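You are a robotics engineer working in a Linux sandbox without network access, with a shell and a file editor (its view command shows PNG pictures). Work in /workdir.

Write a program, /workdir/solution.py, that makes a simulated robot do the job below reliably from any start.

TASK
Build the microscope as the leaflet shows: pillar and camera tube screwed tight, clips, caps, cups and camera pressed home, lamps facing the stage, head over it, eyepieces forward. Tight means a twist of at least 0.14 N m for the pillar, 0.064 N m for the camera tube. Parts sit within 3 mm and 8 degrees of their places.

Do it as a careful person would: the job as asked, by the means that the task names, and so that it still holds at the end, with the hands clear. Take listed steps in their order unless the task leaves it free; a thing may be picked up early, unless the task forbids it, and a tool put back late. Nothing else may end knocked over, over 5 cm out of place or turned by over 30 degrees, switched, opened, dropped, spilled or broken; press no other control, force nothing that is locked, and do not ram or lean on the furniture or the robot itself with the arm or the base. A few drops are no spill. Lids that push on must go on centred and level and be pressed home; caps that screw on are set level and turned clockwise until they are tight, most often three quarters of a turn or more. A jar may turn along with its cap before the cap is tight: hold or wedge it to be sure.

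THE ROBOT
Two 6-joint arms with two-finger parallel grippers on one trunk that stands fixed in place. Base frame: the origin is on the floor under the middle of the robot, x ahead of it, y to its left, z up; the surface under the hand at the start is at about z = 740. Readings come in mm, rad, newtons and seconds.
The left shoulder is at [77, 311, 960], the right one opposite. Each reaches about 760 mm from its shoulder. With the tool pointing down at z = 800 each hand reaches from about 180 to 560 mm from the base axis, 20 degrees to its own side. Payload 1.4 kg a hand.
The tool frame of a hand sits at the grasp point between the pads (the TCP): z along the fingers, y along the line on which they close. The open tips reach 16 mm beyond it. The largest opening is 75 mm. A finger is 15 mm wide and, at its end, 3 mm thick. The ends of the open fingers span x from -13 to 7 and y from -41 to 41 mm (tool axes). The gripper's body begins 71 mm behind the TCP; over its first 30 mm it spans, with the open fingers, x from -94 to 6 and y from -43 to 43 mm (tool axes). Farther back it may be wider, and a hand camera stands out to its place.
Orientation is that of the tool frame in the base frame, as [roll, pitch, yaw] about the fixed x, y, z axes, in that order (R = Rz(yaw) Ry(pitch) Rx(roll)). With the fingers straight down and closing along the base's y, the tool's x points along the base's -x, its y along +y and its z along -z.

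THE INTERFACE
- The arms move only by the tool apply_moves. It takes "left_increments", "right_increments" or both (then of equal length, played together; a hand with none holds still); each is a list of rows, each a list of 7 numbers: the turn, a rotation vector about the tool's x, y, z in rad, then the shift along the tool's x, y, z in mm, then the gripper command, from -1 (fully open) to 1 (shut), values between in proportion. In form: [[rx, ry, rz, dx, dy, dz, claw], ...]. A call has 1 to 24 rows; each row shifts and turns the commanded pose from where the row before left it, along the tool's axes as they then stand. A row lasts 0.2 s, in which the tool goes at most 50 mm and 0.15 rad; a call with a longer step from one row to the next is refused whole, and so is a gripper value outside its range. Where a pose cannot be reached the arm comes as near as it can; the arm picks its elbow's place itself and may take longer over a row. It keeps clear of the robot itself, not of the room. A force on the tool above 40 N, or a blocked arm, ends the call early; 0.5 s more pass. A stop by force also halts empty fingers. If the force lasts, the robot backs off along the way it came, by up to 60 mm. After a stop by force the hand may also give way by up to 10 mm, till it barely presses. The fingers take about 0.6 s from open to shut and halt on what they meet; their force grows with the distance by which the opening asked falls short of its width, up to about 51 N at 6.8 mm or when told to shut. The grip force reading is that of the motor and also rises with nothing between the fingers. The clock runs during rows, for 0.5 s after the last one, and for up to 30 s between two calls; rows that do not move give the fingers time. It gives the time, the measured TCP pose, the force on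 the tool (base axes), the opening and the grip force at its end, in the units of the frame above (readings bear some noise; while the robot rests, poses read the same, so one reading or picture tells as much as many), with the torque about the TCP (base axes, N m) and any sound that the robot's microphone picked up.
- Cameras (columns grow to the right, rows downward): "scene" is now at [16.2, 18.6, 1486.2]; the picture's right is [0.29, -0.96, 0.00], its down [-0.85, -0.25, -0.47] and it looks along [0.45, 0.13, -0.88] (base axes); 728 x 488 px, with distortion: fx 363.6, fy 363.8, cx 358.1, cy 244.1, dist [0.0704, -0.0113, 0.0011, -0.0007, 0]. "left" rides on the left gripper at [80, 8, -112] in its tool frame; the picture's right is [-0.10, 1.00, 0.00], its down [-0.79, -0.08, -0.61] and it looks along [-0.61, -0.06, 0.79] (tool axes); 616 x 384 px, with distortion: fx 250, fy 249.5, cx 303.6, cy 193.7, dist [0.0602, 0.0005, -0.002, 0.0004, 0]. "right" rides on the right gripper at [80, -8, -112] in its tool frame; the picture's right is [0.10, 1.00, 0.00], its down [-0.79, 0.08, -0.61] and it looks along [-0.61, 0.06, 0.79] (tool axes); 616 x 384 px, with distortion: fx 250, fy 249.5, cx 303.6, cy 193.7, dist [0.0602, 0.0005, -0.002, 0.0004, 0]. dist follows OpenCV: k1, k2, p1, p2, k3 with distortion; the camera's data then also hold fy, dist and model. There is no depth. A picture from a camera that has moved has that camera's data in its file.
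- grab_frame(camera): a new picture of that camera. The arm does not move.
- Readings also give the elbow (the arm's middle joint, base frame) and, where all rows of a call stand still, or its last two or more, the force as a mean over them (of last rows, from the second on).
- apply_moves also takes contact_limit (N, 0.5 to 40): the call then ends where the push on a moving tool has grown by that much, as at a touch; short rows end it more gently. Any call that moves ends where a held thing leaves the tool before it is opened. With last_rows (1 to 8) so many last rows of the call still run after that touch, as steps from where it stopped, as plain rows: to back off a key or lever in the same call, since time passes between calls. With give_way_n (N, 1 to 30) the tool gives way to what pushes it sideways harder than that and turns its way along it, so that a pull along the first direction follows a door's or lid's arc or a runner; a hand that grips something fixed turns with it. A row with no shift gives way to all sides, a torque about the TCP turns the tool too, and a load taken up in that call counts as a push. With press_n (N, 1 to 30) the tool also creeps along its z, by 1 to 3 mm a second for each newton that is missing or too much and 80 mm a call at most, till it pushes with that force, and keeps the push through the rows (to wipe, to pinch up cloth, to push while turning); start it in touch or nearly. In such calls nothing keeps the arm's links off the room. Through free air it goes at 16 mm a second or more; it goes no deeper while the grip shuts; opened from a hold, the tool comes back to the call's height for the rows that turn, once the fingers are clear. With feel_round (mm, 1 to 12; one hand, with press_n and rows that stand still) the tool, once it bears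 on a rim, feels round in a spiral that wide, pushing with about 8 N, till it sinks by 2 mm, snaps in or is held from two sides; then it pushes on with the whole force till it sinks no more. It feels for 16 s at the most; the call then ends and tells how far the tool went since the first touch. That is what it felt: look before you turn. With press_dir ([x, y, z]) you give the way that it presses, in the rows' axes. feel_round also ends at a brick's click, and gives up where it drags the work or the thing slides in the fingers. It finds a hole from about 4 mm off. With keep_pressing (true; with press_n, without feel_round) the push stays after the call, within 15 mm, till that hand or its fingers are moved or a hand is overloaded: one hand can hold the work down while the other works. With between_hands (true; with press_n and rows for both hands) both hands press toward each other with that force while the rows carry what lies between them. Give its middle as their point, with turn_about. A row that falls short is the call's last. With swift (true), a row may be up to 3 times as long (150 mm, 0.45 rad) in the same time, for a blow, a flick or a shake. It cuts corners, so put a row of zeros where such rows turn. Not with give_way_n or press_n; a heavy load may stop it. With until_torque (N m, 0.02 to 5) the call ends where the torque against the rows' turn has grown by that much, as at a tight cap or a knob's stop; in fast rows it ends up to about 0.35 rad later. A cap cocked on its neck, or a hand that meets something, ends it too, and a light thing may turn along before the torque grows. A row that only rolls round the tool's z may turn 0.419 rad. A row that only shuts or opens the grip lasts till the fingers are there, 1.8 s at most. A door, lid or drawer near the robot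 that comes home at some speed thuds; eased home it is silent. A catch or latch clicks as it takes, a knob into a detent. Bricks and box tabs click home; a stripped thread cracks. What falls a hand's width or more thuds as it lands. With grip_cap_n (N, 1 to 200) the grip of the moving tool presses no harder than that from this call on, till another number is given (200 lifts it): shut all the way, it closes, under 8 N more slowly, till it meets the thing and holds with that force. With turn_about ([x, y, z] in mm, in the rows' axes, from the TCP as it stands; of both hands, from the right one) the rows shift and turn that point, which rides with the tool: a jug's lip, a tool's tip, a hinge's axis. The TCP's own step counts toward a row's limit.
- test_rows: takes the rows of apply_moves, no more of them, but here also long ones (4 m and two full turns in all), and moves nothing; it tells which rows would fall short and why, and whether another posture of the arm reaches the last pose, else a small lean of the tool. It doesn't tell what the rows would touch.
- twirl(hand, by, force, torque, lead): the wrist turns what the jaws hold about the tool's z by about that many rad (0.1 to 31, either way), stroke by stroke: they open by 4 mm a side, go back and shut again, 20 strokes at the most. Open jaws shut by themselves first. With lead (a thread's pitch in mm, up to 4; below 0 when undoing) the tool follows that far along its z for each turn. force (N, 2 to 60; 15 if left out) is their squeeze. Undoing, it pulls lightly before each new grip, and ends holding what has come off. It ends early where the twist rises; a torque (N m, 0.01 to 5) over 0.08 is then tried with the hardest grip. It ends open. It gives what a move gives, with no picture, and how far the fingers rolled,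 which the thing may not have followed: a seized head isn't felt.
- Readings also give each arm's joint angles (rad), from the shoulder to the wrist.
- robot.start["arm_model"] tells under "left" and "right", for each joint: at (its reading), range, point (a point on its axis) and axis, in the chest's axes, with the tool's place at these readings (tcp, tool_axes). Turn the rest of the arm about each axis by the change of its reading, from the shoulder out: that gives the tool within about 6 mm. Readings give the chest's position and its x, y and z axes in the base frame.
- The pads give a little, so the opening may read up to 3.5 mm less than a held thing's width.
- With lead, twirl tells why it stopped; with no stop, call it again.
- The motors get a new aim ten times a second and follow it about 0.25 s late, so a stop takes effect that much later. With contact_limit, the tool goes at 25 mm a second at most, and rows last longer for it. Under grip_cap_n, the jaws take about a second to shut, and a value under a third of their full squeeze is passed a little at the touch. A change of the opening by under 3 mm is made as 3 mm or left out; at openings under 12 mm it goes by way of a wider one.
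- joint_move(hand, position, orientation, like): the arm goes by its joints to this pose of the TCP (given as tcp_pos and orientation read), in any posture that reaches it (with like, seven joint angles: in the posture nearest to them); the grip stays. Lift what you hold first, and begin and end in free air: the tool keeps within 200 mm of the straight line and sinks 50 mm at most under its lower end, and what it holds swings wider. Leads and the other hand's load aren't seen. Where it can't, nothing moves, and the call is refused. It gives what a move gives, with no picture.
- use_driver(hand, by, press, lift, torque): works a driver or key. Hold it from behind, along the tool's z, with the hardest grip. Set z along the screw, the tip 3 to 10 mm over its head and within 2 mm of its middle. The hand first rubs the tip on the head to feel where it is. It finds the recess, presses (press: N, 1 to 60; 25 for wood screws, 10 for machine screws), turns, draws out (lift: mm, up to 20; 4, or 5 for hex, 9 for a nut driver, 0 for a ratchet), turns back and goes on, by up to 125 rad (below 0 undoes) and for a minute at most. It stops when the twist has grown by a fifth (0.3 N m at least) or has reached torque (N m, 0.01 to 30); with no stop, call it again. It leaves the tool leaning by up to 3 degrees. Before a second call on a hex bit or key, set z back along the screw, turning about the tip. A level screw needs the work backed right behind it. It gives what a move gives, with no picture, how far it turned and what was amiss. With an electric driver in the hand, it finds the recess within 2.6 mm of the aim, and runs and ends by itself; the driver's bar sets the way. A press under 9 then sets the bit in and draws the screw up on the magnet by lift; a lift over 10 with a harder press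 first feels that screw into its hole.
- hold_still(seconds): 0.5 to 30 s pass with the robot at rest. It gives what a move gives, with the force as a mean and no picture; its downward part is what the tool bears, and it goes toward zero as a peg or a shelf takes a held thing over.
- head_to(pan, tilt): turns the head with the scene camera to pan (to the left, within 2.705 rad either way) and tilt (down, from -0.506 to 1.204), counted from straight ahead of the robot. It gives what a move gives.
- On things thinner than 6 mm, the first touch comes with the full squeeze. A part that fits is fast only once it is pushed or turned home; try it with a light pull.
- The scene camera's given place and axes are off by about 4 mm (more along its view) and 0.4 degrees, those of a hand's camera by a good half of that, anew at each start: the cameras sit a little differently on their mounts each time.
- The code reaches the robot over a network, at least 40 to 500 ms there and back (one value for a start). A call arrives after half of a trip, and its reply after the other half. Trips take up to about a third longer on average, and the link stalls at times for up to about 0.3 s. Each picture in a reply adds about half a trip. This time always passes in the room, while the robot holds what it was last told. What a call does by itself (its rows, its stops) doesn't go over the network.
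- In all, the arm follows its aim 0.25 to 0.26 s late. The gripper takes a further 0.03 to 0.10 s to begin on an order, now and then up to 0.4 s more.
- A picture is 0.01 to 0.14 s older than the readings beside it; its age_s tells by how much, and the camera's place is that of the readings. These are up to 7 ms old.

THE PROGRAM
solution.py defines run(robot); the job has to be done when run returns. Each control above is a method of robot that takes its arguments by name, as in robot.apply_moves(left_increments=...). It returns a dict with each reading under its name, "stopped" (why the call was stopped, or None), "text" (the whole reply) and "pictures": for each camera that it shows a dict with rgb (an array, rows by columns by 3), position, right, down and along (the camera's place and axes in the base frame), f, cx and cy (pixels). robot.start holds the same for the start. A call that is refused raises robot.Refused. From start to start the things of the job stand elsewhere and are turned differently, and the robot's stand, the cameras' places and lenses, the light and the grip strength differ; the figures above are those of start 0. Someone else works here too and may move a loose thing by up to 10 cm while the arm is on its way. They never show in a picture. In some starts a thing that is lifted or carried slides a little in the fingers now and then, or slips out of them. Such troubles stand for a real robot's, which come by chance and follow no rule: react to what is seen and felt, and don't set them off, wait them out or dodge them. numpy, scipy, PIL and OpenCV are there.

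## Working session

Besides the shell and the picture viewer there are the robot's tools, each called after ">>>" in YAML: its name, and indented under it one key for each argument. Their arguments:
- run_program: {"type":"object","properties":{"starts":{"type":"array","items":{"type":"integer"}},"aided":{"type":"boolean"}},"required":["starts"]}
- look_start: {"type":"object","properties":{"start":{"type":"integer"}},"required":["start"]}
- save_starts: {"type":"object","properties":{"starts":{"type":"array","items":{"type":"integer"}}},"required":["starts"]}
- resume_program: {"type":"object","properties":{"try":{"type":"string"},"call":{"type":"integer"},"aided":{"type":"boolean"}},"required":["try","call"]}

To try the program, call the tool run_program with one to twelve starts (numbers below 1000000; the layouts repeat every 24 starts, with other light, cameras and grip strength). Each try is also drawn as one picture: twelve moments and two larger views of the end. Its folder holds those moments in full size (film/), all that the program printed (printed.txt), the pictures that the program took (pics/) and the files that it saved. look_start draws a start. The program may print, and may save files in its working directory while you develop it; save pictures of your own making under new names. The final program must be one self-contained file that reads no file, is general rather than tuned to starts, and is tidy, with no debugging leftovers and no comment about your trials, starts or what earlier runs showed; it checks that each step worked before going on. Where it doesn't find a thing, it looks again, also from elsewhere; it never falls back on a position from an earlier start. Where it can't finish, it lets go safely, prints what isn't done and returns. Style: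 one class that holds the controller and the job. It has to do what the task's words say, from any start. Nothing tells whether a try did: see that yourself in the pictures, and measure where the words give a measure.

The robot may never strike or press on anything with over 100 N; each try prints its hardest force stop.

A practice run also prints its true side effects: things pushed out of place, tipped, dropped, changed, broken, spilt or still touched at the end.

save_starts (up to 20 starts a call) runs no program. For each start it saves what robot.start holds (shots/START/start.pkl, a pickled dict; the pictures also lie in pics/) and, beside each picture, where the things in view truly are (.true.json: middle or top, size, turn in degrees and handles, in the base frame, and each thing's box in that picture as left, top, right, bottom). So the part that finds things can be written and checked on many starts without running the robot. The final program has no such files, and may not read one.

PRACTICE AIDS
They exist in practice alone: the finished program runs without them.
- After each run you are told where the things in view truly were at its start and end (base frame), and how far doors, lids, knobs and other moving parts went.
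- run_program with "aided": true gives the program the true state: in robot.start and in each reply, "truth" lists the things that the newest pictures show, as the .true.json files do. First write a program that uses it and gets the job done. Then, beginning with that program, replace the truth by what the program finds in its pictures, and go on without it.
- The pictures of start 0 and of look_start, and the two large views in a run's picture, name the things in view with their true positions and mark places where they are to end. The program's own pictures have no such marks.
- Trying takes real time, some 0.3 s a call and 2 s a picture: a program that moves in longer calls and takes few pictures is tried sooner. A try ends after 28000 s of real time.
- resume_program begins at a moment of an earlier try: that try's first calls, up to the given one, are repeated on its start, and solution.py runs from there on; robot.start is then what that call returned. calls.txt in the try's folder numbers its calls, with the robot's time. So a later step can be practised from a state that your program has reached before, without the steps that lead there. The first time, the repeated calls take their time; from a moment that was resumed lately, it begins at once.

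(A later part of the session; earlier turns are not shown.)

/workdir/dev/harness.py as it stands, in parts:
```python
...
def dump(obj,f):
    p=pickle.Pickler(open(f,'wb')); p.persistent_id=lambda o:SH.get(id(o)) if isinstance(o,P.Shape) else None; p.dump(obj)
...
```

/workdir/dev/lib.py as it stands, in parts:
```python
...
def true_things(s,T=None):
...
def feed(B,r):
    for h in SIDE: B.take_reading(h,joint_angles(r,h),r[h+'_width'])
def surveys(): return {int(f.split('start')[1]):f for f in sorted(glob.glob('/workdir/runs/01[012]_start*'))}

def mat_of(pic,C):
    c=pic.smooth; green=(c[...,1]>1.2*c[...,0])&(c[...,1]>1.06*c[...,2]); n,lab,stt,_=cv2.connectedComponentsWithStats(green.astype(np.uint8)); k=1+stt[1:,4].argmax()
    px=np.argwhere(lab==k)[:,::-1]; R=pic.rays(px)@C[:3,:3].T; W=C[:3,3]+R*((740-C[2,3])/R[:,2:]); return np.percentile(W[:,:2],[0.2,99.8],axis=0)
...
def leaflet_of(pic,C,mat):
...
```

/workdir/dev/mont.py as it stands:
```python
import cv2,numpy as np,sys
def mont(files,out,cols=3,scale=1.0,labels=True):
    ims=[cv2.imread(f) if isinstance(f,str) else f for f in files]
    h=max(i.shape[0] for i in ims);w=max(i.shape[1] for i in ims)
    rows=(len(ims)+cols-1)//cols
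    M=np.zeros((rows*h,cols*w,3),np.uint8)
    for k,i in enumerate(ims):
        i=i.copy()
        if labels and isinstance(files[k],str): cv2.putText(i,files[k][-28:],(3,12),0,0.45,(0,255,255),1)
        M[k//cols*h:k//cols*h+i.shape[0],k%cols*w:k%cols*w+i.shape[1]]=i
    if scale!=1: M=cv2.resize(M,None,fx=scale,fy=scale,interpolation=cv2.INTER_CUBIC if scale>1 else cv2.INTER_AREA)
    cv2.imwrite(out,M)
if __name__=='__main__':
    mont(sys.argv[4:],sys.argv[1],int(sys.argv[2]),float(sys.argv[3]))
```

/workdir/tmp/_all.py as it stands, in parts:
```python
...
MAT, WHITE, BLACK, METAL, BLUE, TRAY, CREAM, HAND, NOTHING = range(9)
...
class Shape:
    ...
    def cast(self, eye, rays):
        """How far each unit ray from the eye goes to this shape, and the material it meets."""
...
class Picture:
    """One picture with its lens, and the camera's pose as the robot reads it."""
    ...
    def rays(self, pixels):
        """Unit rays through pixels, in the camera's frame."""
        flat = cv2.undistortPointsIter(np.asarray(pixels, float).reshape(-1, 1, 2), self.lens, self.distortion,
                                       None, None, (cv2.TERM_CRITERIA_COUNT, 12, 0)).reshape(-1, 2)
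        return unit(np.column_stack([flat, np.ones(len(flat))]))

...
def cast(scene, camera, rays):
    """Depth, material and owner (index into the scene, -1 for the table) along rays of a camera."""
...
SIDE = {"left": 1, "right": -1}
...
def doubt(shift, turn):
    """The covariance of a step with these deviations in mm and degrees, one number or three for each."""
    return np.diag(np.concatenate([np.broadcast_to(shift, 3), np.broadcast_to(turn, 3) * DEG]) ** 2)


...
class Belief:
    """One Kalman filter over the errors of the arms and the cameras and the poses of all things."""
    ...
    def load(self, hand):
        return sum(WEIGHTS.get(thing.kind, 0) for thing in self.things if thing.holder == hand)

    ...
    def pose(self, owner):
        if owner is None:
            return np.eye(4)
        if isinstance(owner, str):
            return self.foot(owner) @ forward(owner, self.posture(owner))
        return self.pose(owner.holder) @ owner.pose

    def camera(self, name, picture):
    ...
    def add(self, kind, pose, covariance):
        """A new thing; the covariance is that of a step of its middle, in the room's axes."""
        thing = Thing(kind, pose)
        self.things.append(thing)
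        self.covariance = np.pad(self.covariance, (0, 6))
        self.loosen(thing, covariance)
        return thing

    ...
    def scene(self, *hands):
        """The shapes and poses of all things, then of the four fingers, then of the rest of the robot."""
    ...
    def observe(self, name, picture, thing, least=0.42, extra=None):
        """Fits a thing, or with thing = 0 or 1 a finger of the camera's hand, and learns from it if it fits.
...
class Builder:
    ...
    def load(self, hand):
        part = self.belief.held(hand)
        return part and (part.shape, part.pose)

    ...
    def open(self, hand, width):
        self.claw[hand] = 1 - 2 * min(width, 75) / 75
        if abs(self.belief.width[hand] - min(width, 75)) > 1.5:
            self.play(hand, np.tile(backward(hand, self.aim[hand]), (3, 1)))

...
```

View /workdir/tmp/m.png

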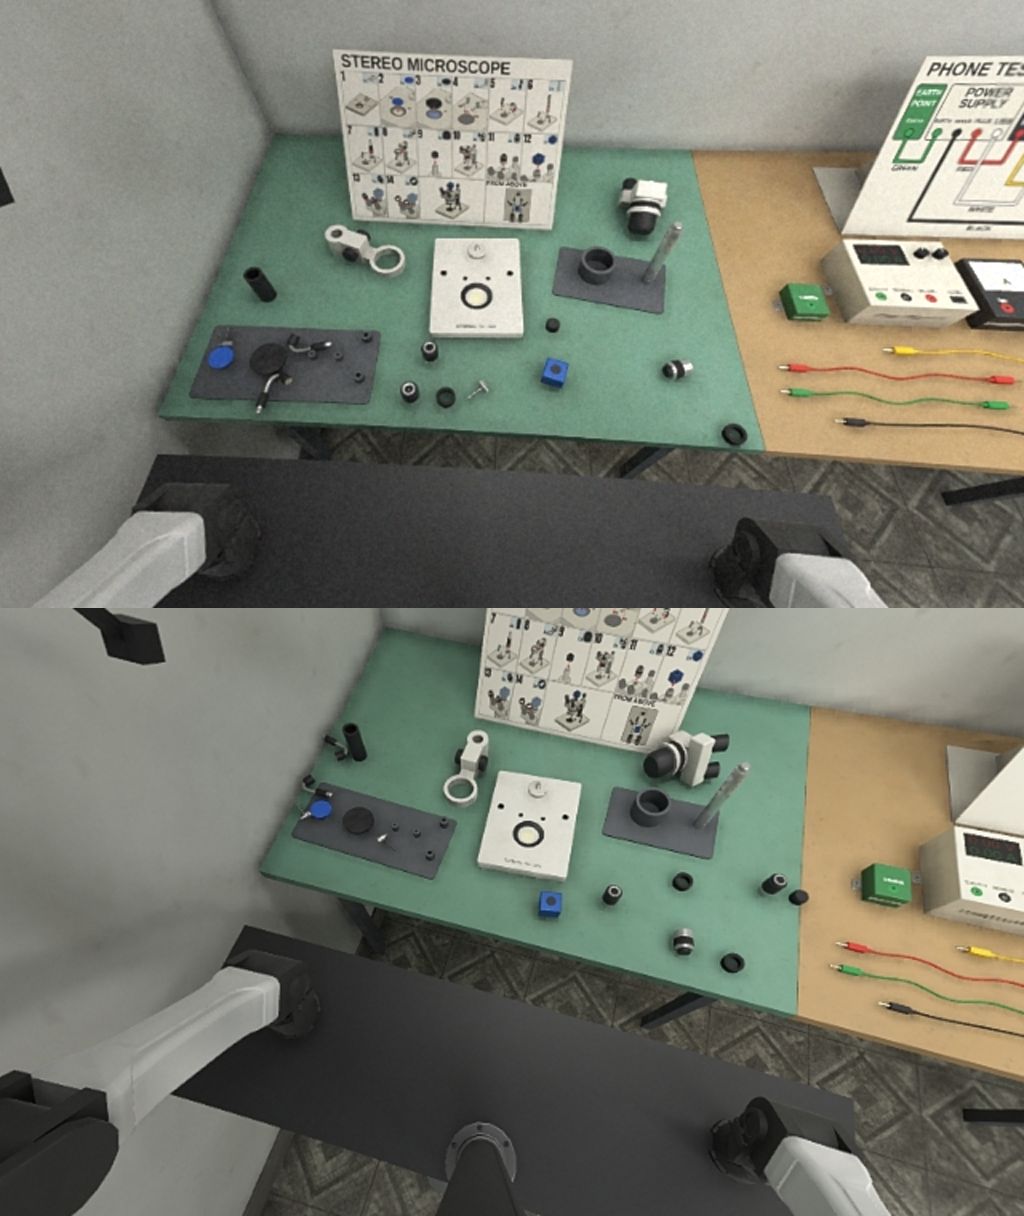

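```bash
cd /workdir/dev; cat > t30.py <<'E'
"EKF over the surveys from truth -> tmp/fit_S.pkl (things, cameras); colour statistics"
from lib import *
import lib; sys.modules['prog']=lib
def entries(s): return [e for e in pickle.load(open(surveys()[s]+'/log.pkl','rb')) if 'pic' in e]
def setup(B,e):
    feed(B,e['r'])
    for h in SIDE: B.way[h]=e['way'][h].copy()
if __name__=='__main__':
  rows=[]
  for s in map(int,sys.argv[1:]):
    E=entries(s); B=Belief(); setup(B,E[0]); pic=Picture(E[0]['pic']); B.mat=mat_of(pic,pic.read)
    for k,p,ex in true_things(s):
        B.add(k,p,doubt((3,3,0.05),(0.02,0.02,1)) if k=='base' else doubt((3,3,0.5),(0.3,0.3,2)) if 'tray' in k else doubt((3,3,0.7),(1,1,4)) if ex else doubt((4,4,4),(10,10,8)))
    B.add('leaflet',leaflet_of(pic,pic.read,B.mat)[0],doubt(1,1))
    for n,e in enumerate(E):
        setup(B,e); pic=Picture(e['pic']); name=e['cam']
        for f in (0,1) if name in SIDE else (): B.observe(name,pic,f)
        sh={t:B.observe(name,pic,t) for t in sorted(B.things,key=lambda t:(t.kind!='base','tray' in t.kind,-t.shape.radius)) if t.kind!='leaflet'}
        if n in (0,1,9): continue
        C=B.camera(name,pic)[0]; st=3; px=np.mgrid[0:pic.width:st,0:pic.height:st].T; d,m,o=(v.reshape(px.shape[:2]) for v in cast(B.scene(),C,pic.rays(px.reshape(-1,2))))
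        W=C[:3,3]+(pic.rays(px.reshape(-1,2))@C[:3,:3].T).reshape(*d.shape,3)*d[...,None]
        m[(o<0)&~((W[...,:2]>B.mat[0]+15)&(W[...,:2]<B.mat[1]-15)).all(-1)]=NOTHING
        c=pic.smooth[::st,::st]; ref=np.median(c[m==MAT],0); key=(m+10*(o+1)).astype(np.float32); pure=cv2.erode(key,np.ones((2,2)))==cv2.dilate(key,np.ones((3,3)))
        for k in np.unique(key[pure]).astype(int):
            i=k//10-1; t=B.things[i] if 0<=i<len(B.things) else None
            if k%10==NOTHING or (t and (t.kind=='leaflet' or (sh[t] or 0)<0.5)): continue
            v=c[pure&(key==k)]; v=v[::max(1,len(v)//60)]; rows.append((s,name,t.kind if t else '-',k%10,ref,v))
    pickle.dump([(t.kind,B.pose(t)) for t in B.things],open(f'/workdir/tmp/fit_{s}.pkl','wb'))
  pickle.dump(rows,open('/workdir/tmp/col_%s.pkl'%sys.argv[1],'wb'))
E
export OMP_NUM_THREADS=1; time (python t30.py 0 1 2 3 4 5 6 7 8 9 10 11 & python t30.py 12 13 14 15 16 17 18 19 20 21 22 23; wait)
python - <<'E'
import pickle,numpy as np
np.set_printoptions(precision=2,suppress=True,linewidth=200)
R=pickle.load(open('/workdir/tmp/col_0.pkl','rb'))+pickle.load(open('/workdir/tmp/col_12.pkl','rb'))
refs=np.array([r[4] for r in R]); print('ref',np.percentile(refs,[1,50,99],axis=0).tolist(), np.percentile(refs[:,1]/refs[:,0],[0,1,50,99]),np.percentile(refs[:,1]/refs[:,2],[0,1,50,99]))
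N='MAT WHITE BLACK METAL BLUE TRAY CREAM HAND'.split()
def feat(v,ref):
    l=np.log((v+6)/(ref+6)); return np.c_[l[:,1],l[:,0]-l[:,1],l[:,2]-l[:,1]]
for m in range(8):
    for kind in sorted({r[2] for r in R if r[3]==m}):
        F=np.vstack([feat(r[5],r[4]) for r in R if r[3]==m and r[2]==kind])
        if len(F)>300: print('%-6s %-10s %6d'%(N[m],kind,len(F)),*[np.percentile(F[:,i],[3,16,50,84,97]) for i in range(3)])
E
```

```text
ref [[73.4017333984375, 98.4120574951172, 81.80862426757812], [95.07503509521484, 127.32850646972656, 109.94285583496094], [138.349365234375, 184.2346954345703, 160.655029296875]] [1.19 1.21 1.33 1.44] [1.08 1.09 1.17 1.24]
MAT    -           21961 [-0.33 -0.12  0.01  0.11  0.19] [-0.02 -0.01 -0.    0.01  0.03] [-0.02 -0.01  0.    0.01  0.02]
WHITE  arm         13154 [-0.51 -0.18  0.19  0.43  0.54] [0.19 0.24 0.27 0.28 0.29] [0.04 0.07 0.09 0.1  0.11]
WHITE  base        17945 [-0.18  0.33  0.44  0.54  0.62] [0.22 0.27 0.28 0.29 0.29] [0.06 0.09 0.1  0.11 0.12]
WHITE  head         8925 [-0.27 -0.05  0.18  0.44  0.57] [0.21 0.24 0.27 0.28 0.29] [0.04 0.06 0.09 0.11 0.12]
BLACK  arm          5498 [-1.44 -1.28 -1.02 -0.77 -0.52] [0.09 0.16 0.25 0.27 0.29] [0.04 0.09 0.13 0.15 0.17]
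BLACK  base        12720 [-1.5  -1.   -0.76 -0.5  -0.07] [0.25 0.26 0.27 0.29 0.3 ] [0.09 0.11 0.14 0.16 0.17]
BLACK  camera        889 [-0.97 -0.88 -0.79 -0.61 -0.51] [0.24 0.26 0.27 0.28 0.29] [0.13 0.14 0.16 0.17 0.18]
BLACK  cap          5161 [-1.57 -1.3  -0.81 -0.61 -0.44] [0.03 0.12 0.24 0.27 0.28] [0.02 0.07 0.14 0.16 0.17]
BLACK  eyepiece    10083 [-1.58 -1.42 -1.18 -0.77 -0.17] [0.05 0.11 0.2  0.26 0.28] [0.02 0.06 0.11 0.15 0.19]
BLACK  head         8608 [-2.51 -1.73 -1.18 -0.87 -0.44] [0.05 0.2  0.26 0.28 0.31] [0.01 0.07 0.13 0.16 0.19]
BLACK  lamp         5255 [-1.43 -1.2  -0.96 -0.72 -0.53] [0.09 0.19 0.25 0.27 0.28] [0.04 0.1  0.14 0.16 0.18]
BLACK  plate        7279 [-1.23 -1.13 -1.   -0.87 -0.77] [0.24 0.25 0.27 0.28 0.3 ] [0.12 0.13 0.15 0.16 0.18]
BLACK  sleeve       7543 [-2.34 -1.49 -1.28 -1.06 -0.67] [0.04 0.12 0.19 0.24 0.28] [0.02 0.07 0.11 0.14 0.19]
BLACK  tube         2212 [-1.61 -1.34 -1.07 -0.92 -0.73] [0.06 0.18 0.26 0.28 0.3 ] [0.03 0.09 0.14 0.15 0.17]
METAL  base          548 [-0.19  0.    0.16  0.31  0.56] [0.26 0.27 0.27 0.28 0.29] [0.09 0.09 0.1  0.12 0.13]
METAL  clip         1999 [-0.7  -0.36 -0.03  0.26  0.52] [0.08 0.18 0.25 0.27 0.28] [0.02 0.07 0.11 0.13 0.15]
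METAL  eyepiece     1144 [-0.69 -0.57 -0.45 -0.33 -0.23] [-0.02  0.01  0.04  0.09  0.12] [-0.03 -0.01  0.    0.03  0.05]
METAL  head          617 [-0.31 -0.06  0.08  0.29  0.52] [0.26 0.27 0.27 0.28 0.29] [0.08 0.09 0.11 0.13 0.15]
METAL  lamp          871 [-0.35 -0.15  0.05  0.29  0.47] [0.15 0.21 0.25 0.27 0.28] [0.06 0.08 0.11 0.12 0.14]
METAL  pillar       6023 [-0.6  -0.41 -0.21 -0.04  0.49] [0.1  0.14 0.23 0.27 0.32] [0.   0.04 0.07 0.12 0.15]
METAL  tube         4309 [-0.7  -0.24  0.    0.34  0.61] [0.09 0.18 0.26 0.27 0.28] [0.02 0.06 0.1  0.13 0.16]
BLUE   camera       8331 [-1.08 -0.94 -0.54 -0.24 -0.06] [-0.52 -0.42 -0.23 -0.16 -0.07] [0.37 0.54 0.64 0.69 0.72]
BLUE   filter       3197 [-0.61 -0.55 -0.44 -0.34 -0.27] [-0.34 -0.27 -0.23 -0.18 -0.06] [0.66 0.77 0.8  0.82 0.84]
TRAY   small tray  15110 [-1.43 -0.89 -0.45 -0.31 -0.21] [0.17 0.22 0.24 0.25 0.26] [0.12 0.16 0.17 0.18 0.19]
TRAY   wide tray   14349 [-0.97 -0.64 -0.49 -0.37 -0.26] [0.19 0.23 0.24 0.25 0.26] [0.14 0.16 0.17 0.18 0.19]
CREAM  base         6635 [0.37 0.44 0.54 0.61 0.69] [0.24 0.27 0.28 0.29 0.3 ] [-0.02 -0.02 -0.    0.03  0.07]
HAND   -           43710 [-1.34 -1.17 -1.   -0.82 -0.66] [0.16 0.21 0.25 0.27 0.3 ] [0.02 0.07 0.09 0.12 0.14]
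real	0m41.887s
user	1m20.955s
sys	0m1.841s
```

```bash
cd /workdir; ls; wc -l src/*.py dev/harness.py dev/lib.py; cat src/a_*.py src/b_*.py
```

```text
bak
dev
pics
runs
shots
solution.py
src
start0
tmp
   101 src/a_geometry.py
   175 src/b_shapes.py
    95 src/c_parts.py
   186 src/d_picture.py
   130 src/e_kinematics.py
   214 src/f_belief.py
   134 src/g_grips.py
   299 src/h_space.py
   237 src/k_control.py
    56 src/l_seeing.py
   355 src/m_job.py
    88 dev/harness.py
    73 dev/lib.py
  2143 total
import contextlib
import math
from types import SimpleNamespace

import cv2
import numpy as np
from scipy.sparse.csgraph import dijkstra
from scipy.spatial import ConvexHull
from scipy.spatial.distance import cdist
from scipy.spatial.transform import Rotation

X, Y, Z = np.eye(3)
DEG = math.pi / 180


# ---------------------------------------------------------------- rigid motions (mm, rad)

def unit(v):
    v = np.asarray(v, float)
    return v / np.maximum(np.linalg.norm(v, axis=-1, keepdims=True), 1e-12)


def cross(a, b):
    a, b = np.asarray(a), np.asarray(b)
    return a[..., [1, 2, 0]] * b[..., [2, 0, 1]] - a[..., [2, 0, 1]] * b[..., [1, 2, 0]]


def rot(vector):
    return cv2.Rodrigues(np.array(vector, float))[0]


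def rotvec(matrix):
    r = matrix[:3, :3]
    v = np.array([r[2, 1] - r[1, 2], r[0, 2] - r[2, 0], r[1, 0] - r[0, 1]]) / 2
    sine, cosine = math.sqrt(v @ v), (r[0, 0] + r[1, 1] + r[2, 2] - 1) / 2
    if cosine < -0.99:
        return Rotation.from_matrix(r).as_rotvec()
    return v * (math.atan2(sine, cosine) / sine) if sine > 1e-12 else v


def frame(place=(0, 0, 0), axes=None):
    pose = np.eye(4)
    pose[:3, 3] = place
    if axes is not None:
        pose[:3, :3] = axes
    return pose


def inverse(pose):
    return frame(-pose[:3, :3].T @ pose[:3, 3], pose[:3, :3].T)


def apply(pose, points):
    return np.asarray(points, float) @ pose[:3, :3].T + pose[:3, 3]


def shifted(pose, by):
    return frame(pose[:3, 3] + by, pose[:3, :3])


def turned(pose, vector, about):
    r = rot(vector)
    return frame(about + r @ (pose[:3, 3] - about), r @ pose[:3, :3])


def nudged(pose, step):
    """The pose shifted by step[:3] and turned in place by step[3:], both in the outer frame's axes."""
    return frame(pose[:3, 3] + step[:3], rot(step[3:]) @ pose[:3, :3])


def difference(pose, other):
    """The step that nudges other onto pose."""
    return np.concatenate([pose[:3, 3] - other[:3, 3], rotvec(pose[:3, :3] @ other[:3, :3].T)])


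def lever(arm):
    """Maps a step at one point to the same motion at a point that lies by arm from it."""
    m = np.eye(6)
    m[:3, 3:] = [[0, arm[2], -arm[1]], [-arm[2], 0, arm[0]], [arm[1], -arm[0], 0]]
    return m


def swing(a, b):
    """The shortest turn from direction a to direction b, as a rotation vector."""
    axis = cross(unit(a), unit(b))
    return unit(axis) * math.atan2(np.linalg.norm(axis), unit(a) @ unit(b))


def angle(a, b):
    return math.acos(min(1.0, max(-1.0, unit(a) @ unit(b))))


def square(axes):
    u, _, v = np.linalg.svd(axes)
    return u @ v


def wrap(a):
    return (a + math.pi) % (2 * math.pi) - math.pi


# ---------------------------------------------------------------- shapes made of turned and flat-sided pieces

MAT, WHITE, BLACK, METAL, BLUE, TRAY, CREAM, HAND, NOTHING = range(9)
COLOURS = np.array([[100, 148, 122], [210, 212, 206], [48, 49, 50], [160, 165, 162], [45, 92, 175],
                    [88, 90, 100], [215, 220, 180], [52, 55, 54], [130, 140, 135]], float)


def lathe(profile, at=(0, 0, 0), axis=Z):
    """A turned piece: (radius, height, material up to the next point) round its section."""
    return "lathe", np.array(profile, float), np.array(at, float), unit(axis)


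def rod(start, end, radius, material):
    length = np.linalg.norm(np.subtract(end, start))
    section = [(0, 0), (radius, 0), (radius, length), (0, length)]
    return lathe([(r, z, material) for r, z in section], start, np.subtract(end, start))


def solid(corners, material, rounding=0.0):
    return "solid", np.array(corners, float), material, rounding


def block(low, high, material, rounding=0.0, pose=None):
    corners = [(x, y, z) for x in (low[0] + rounding, high[0] - rounding) for y in (low[1] + rounding, high[1] - rounding)
               for z in (low[2] + rounding, high[2] - rounding)]
    return solid(corners if pose is None else apply(pose, corners), material, rounding)


class Shape:
    """Gives a thing's outlines as seen from any point, what rays meet on it and how far points are from it."""

    def __init__(self, *pieces, bores=(), spacing=2.5):
        self.bores = bores
        self.lathes = [piece[1:] for piece in pieces if piece[0] == "lathe"]
        self.templates = {}
        cones, self.solids, rims, flanks, ridges, cloud = [], [], [], [], [], []
        for piece in pieces:
            if piece[0] == "lathe":
                self._add_lathe(*piece[1:], spacing, cones, rims, flanks, cloud)
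            else:
                self._add_solid(*piece[1:], spacing, ridges, cloud)
        self.cones = np.array(cones).reshape(-1, 11)
        self.rims = np.concatenate(rims) if rims else np.zeros((0, 6))
        self.flanks = np.concatenate(flanks) if flanks else np.zeros((0, 8))
        self.ridges = np.concatenate(ridges) if ridges else np.zeros((0, 13))
        self.cloud = np.concatenate(cloud)
        self.sparse = self.cloud[np.unique((self.cloud / 9).round(), axis=0, return_index=True)[1]]
        self.low, self.high = self.cloud.min(0), self.cloud.max(0)
        self.middle = (self.low + self.high) / 2
        hull = ConvexHull(self.cloud).equations
        self.hull = hull[:, :3], -hull[:, 3] - hull[:, :3] @ self.sparse.mean(0)
        self.radius = np.linalg.norm(self.cloud - self.middle, axis=1).max() + 1

    @staticmethod
    def _add_lathe(profile, at, axis, spacing, cones, rims, flanks, cloud):
        u = unit(cross(axis, X if abs(axis[0]) < 0.9 else Y))
        v = cross(axis, u)

        def ring(radius, height, step):
            a = np.linspace(0, 2 * math.pi, int(np.clip(2 * math.pi * radius / step, 12, 72)), endpoint=False)[:, None]
            return at + height * axis + radius * (np.cos(a) * u + np.sin(a) * v), np.cos(a) * v - np.sin(a) * u

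        for radius, height, _ in profile:
            if radius > 0:
                rims.append(np.hstack(ring(radius, height, spacing)))
        for (r0, z0, material), (r1, z1, _) in zip(profile, profile[1:]):
            cones.append([*at, *axis, r0, z0, r1, z1, material])
            for f in np.linspace(0, 1, int(math.hypot(r1 - r0, z1 - z0) / 6) + 2):
                cloud.append(ring(r0 + f * (r1 - r0), z0 + f * (z1 - z0), 6)[0])
            if abs(z1 - z0) > 1.4:
                count = max(1, int(abs(z1 - z0) / spacing))
                f = (np.arange(count)[:, None] + 0.5) / count
                flanks.append(np.hstack([at + (z0 + f * (z1 - z0)) * axis, np.tile(axis, (count, 1)),
                                         r0 + f * (r1 - r0), np.full((count, 1), (r1 - r0) / (z1 - z0))]))

    def _add_solid(self, corners, material, rounding, spacing, ridges, cloud):
        hull = ConvexHull(corners)
        planes = np.unique(hull.equations.round(5), axis=0)
        planes[:, 3] -= 0.7 * rounding
        self.solids.append((planes, material))
        found = []
        for i, near in enumerate(hull.neighbors):
            for j in near[near > i]:
                n0, n1 = hull.equations[i, :3], hull.equations[j, :3]
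                if n0 @ n1 < 0.9999:
                    found.append((tuple(np.intersect1d(hull.simplices[i], hull.simplices[j])), n0, n1))
        for ends, n0, n1 in sorted(found, key=lambda edge: edge[0]):
            a, b = corners[list(ends)]
            count = int(np.clip(np.linalg.norm(b - a) / spacing, 1, 48))
            points = a + (np.arange(count)[:, None] + 0.5) / count * (b - a)
            ridges.append(np.hstack([points, np.tile([*unit(b - a), *n0, *n1, rounding], (count, 1))]))
            cloud.append(np.vstack([a, points[::2], b]) + rounding * unit(n0 + n1))

    def outline(self, eye):
        """Points on the edges that an eye may see, their directions, and which of them exist for this eye."""
        middle, axis, radius, slope = self.flanks[:, :3], self.flanks[:, 3:6], self.flanks[:, 6:7], self.flanks[:, 7:8]
        up = ((eye - middle) * axis).sum(1, keepdims=True)
        out = eye - middle - up * axis
        cosine = (radius + slope * up) / np.maximum(np.linalg.norm(out, axis=1, keepdims=True), 1e-6)
        sine = np.sqrt(np.maximum(1 - cosine ** 2, 0))
        sides = [cosine * unit(out) + way * sine * cross(axis, unit(out)) for way in (1, -1)]
        point, along, n0, n1 = (self.ridges[:, i:i + 3] for i in (0, 3, 6, 9))
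        normal = unit(cross(along, point - eye))
        normal *= np.sign((normal * (n0 + n1)).sum(1, keepdims=True))
        grazed = (((eye - point) * n0).sum(1) > 0) != (((eye - point) * n1).sum(1) > 0)
        normal[~grazed] = unit(n0 + n1)[~grazed]
        points = [self.rims[:, :3], *(middle + radius * side for side in sides), point + self.ridges[:, 12:] * normal]
        directions = [self.rims[:, 3:], *(unit(axis + slope * side) for side in sides), along]
        exists = [np.ones(len(self.rims), bool), sine[:, 0] > 0, sine[:, 0] > 0, grazed | (self.ridges[:, 12] == 0)]
        return np.concatenate(points), np.concatenate(directions), np.concatenate(exists)

    def cast(self, eye, rays):
        """How far each unit ray from the eye goes to this shape, and the material it meets."""
        depth, material = np.full(len(rays), np.inf), np.full(len(rays), NOTHING)
        gap = self.middle - eye
        ahead = rays @ gap
        near = np.flatnonzero((gap @ gap - ahead ** 2 < self.radius ** 2) & (ahead > -self.radius))
        if not len(near):
            return depth, material
        rays, hits, kinds = rays[near], [], []
        with np.errstate(all="ignore"):
            if len(self.cones):
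                start, axis = eye - self.cones[:, :3], self.cones[:, 3:6]
                r0, z0, r1, z1, kind = self.cones[:, 6:].T
                height, climb = (start * axis).sum(1), rays @ axis.T
                a, b, c = 1 - climb ** 2, rays @ start.T - height * climb, (start ** 2).sum(1) - height ** 2
                flat = np.abs(z1 - z0) < 1e-2
                t = (z0[flat] - height[flat]) / climb[:, flat]
                off = (a[:, flat] * t + 2 * b[:, flat]) * t + c[flat]
                hits.append(np.where((t > 0) & ((off - r0[flat] ** 2) * (off - r1[flat] ** 2) <= 0), t, np.inf))
                kinds.append(kind[flat])
                r0, z0, r1, z1, height, climb = r0[~flat], z0[~flat], r1[~flat], z1[~flat], height[~flat], climb[:, ~flat]
                slope = (r1 - r0) / (z1 - z0)
                wide, widen = r0 + slope * (height - z0), slope * climb
                a, b, c = a[:, ~flat] - widen ** 2, b[:, ~flat] - wide * widen, c[~flat] - wide ** 2
                root = np.sqrt(b * b - a * c)
                for t in ((-b - root) / a, (-b + root) / a):
                    z = height + t * climb
                    hits.append(np.where((t > 0) & ((z - z0) * (z - z1) <= 0), t, np.inf))
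                    kinds.append(kind[~flat])
            for planes, kind in self.solids:
                closing = rays @ planes[:, :3].T
                t = -(planes[:, :3] @ eye + planes[:, 3]) / closing
                enter = np.where(closing < 0, t, -np.inf).max(1)
                met = (enter > 0) & (enter < np.where(closing >= 0, t, np.inf).min(1))
                for x, y, radius in self.bores:
                    met &= np.hypot(eye[0] + enter * rays[:, 0] - x, eye[1] + enter * rays[:, 1] - y) > radius
                hits.append(np.where(met, enter, np.inf)[:, None])
                kinds.append([kind])
        hits = np.hstack(hits)
        first = hits.argmin(1)
        depth[near] = hits[np.arange(len(near)), first]
        material[near] = np.concatenate(kinds)[first]
        return depth, material

    def distance(self, points):
        """The distance of points from the surface, below zero inside."""
        least = np.full(len(points), np.inf)
        for profile, at, axis in self.lathes:
            z = ((points - at) @ axis)[:, None]
            r = np.sqrt(np.maximum(((points - at) ** 2).sum(1, keepdims=True) - z * z, 0)) - profile[:-1, 0]
            z = z - profile[:-1, 1]
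            dr, dz = np.diff(profile[:, :2], axis=0).T
            f = np.clip((r * dr + z * dz) / (dr * dr + dz * dz + 1e-9), 0, 1)
            inside = (((z >= 0) != (z >= dz)) & ((z * dr - r * dz) * dz > 0)).sum(1) % 2
            least = np.minimum(least, np.sqrt(((r - f * dr) ** 2 + (z - f * dz) ** 2).min(1)) * (1 - 2 * inside))
        for planes, _ in self.solids:
            out = points @ planes[:, :3].T + planes[:, 3]
            out = np.linalg.norm(np.maximum(out, 0), axis=1) + np.minimum(out.max(1), 0)
            for x, y, radius in self.bores:
                out = np.maximum(out, radius - np.hypot(points[:, 0] - x, points[:, 1] - y))
            least = np.minimum(least, out)
        return least
```

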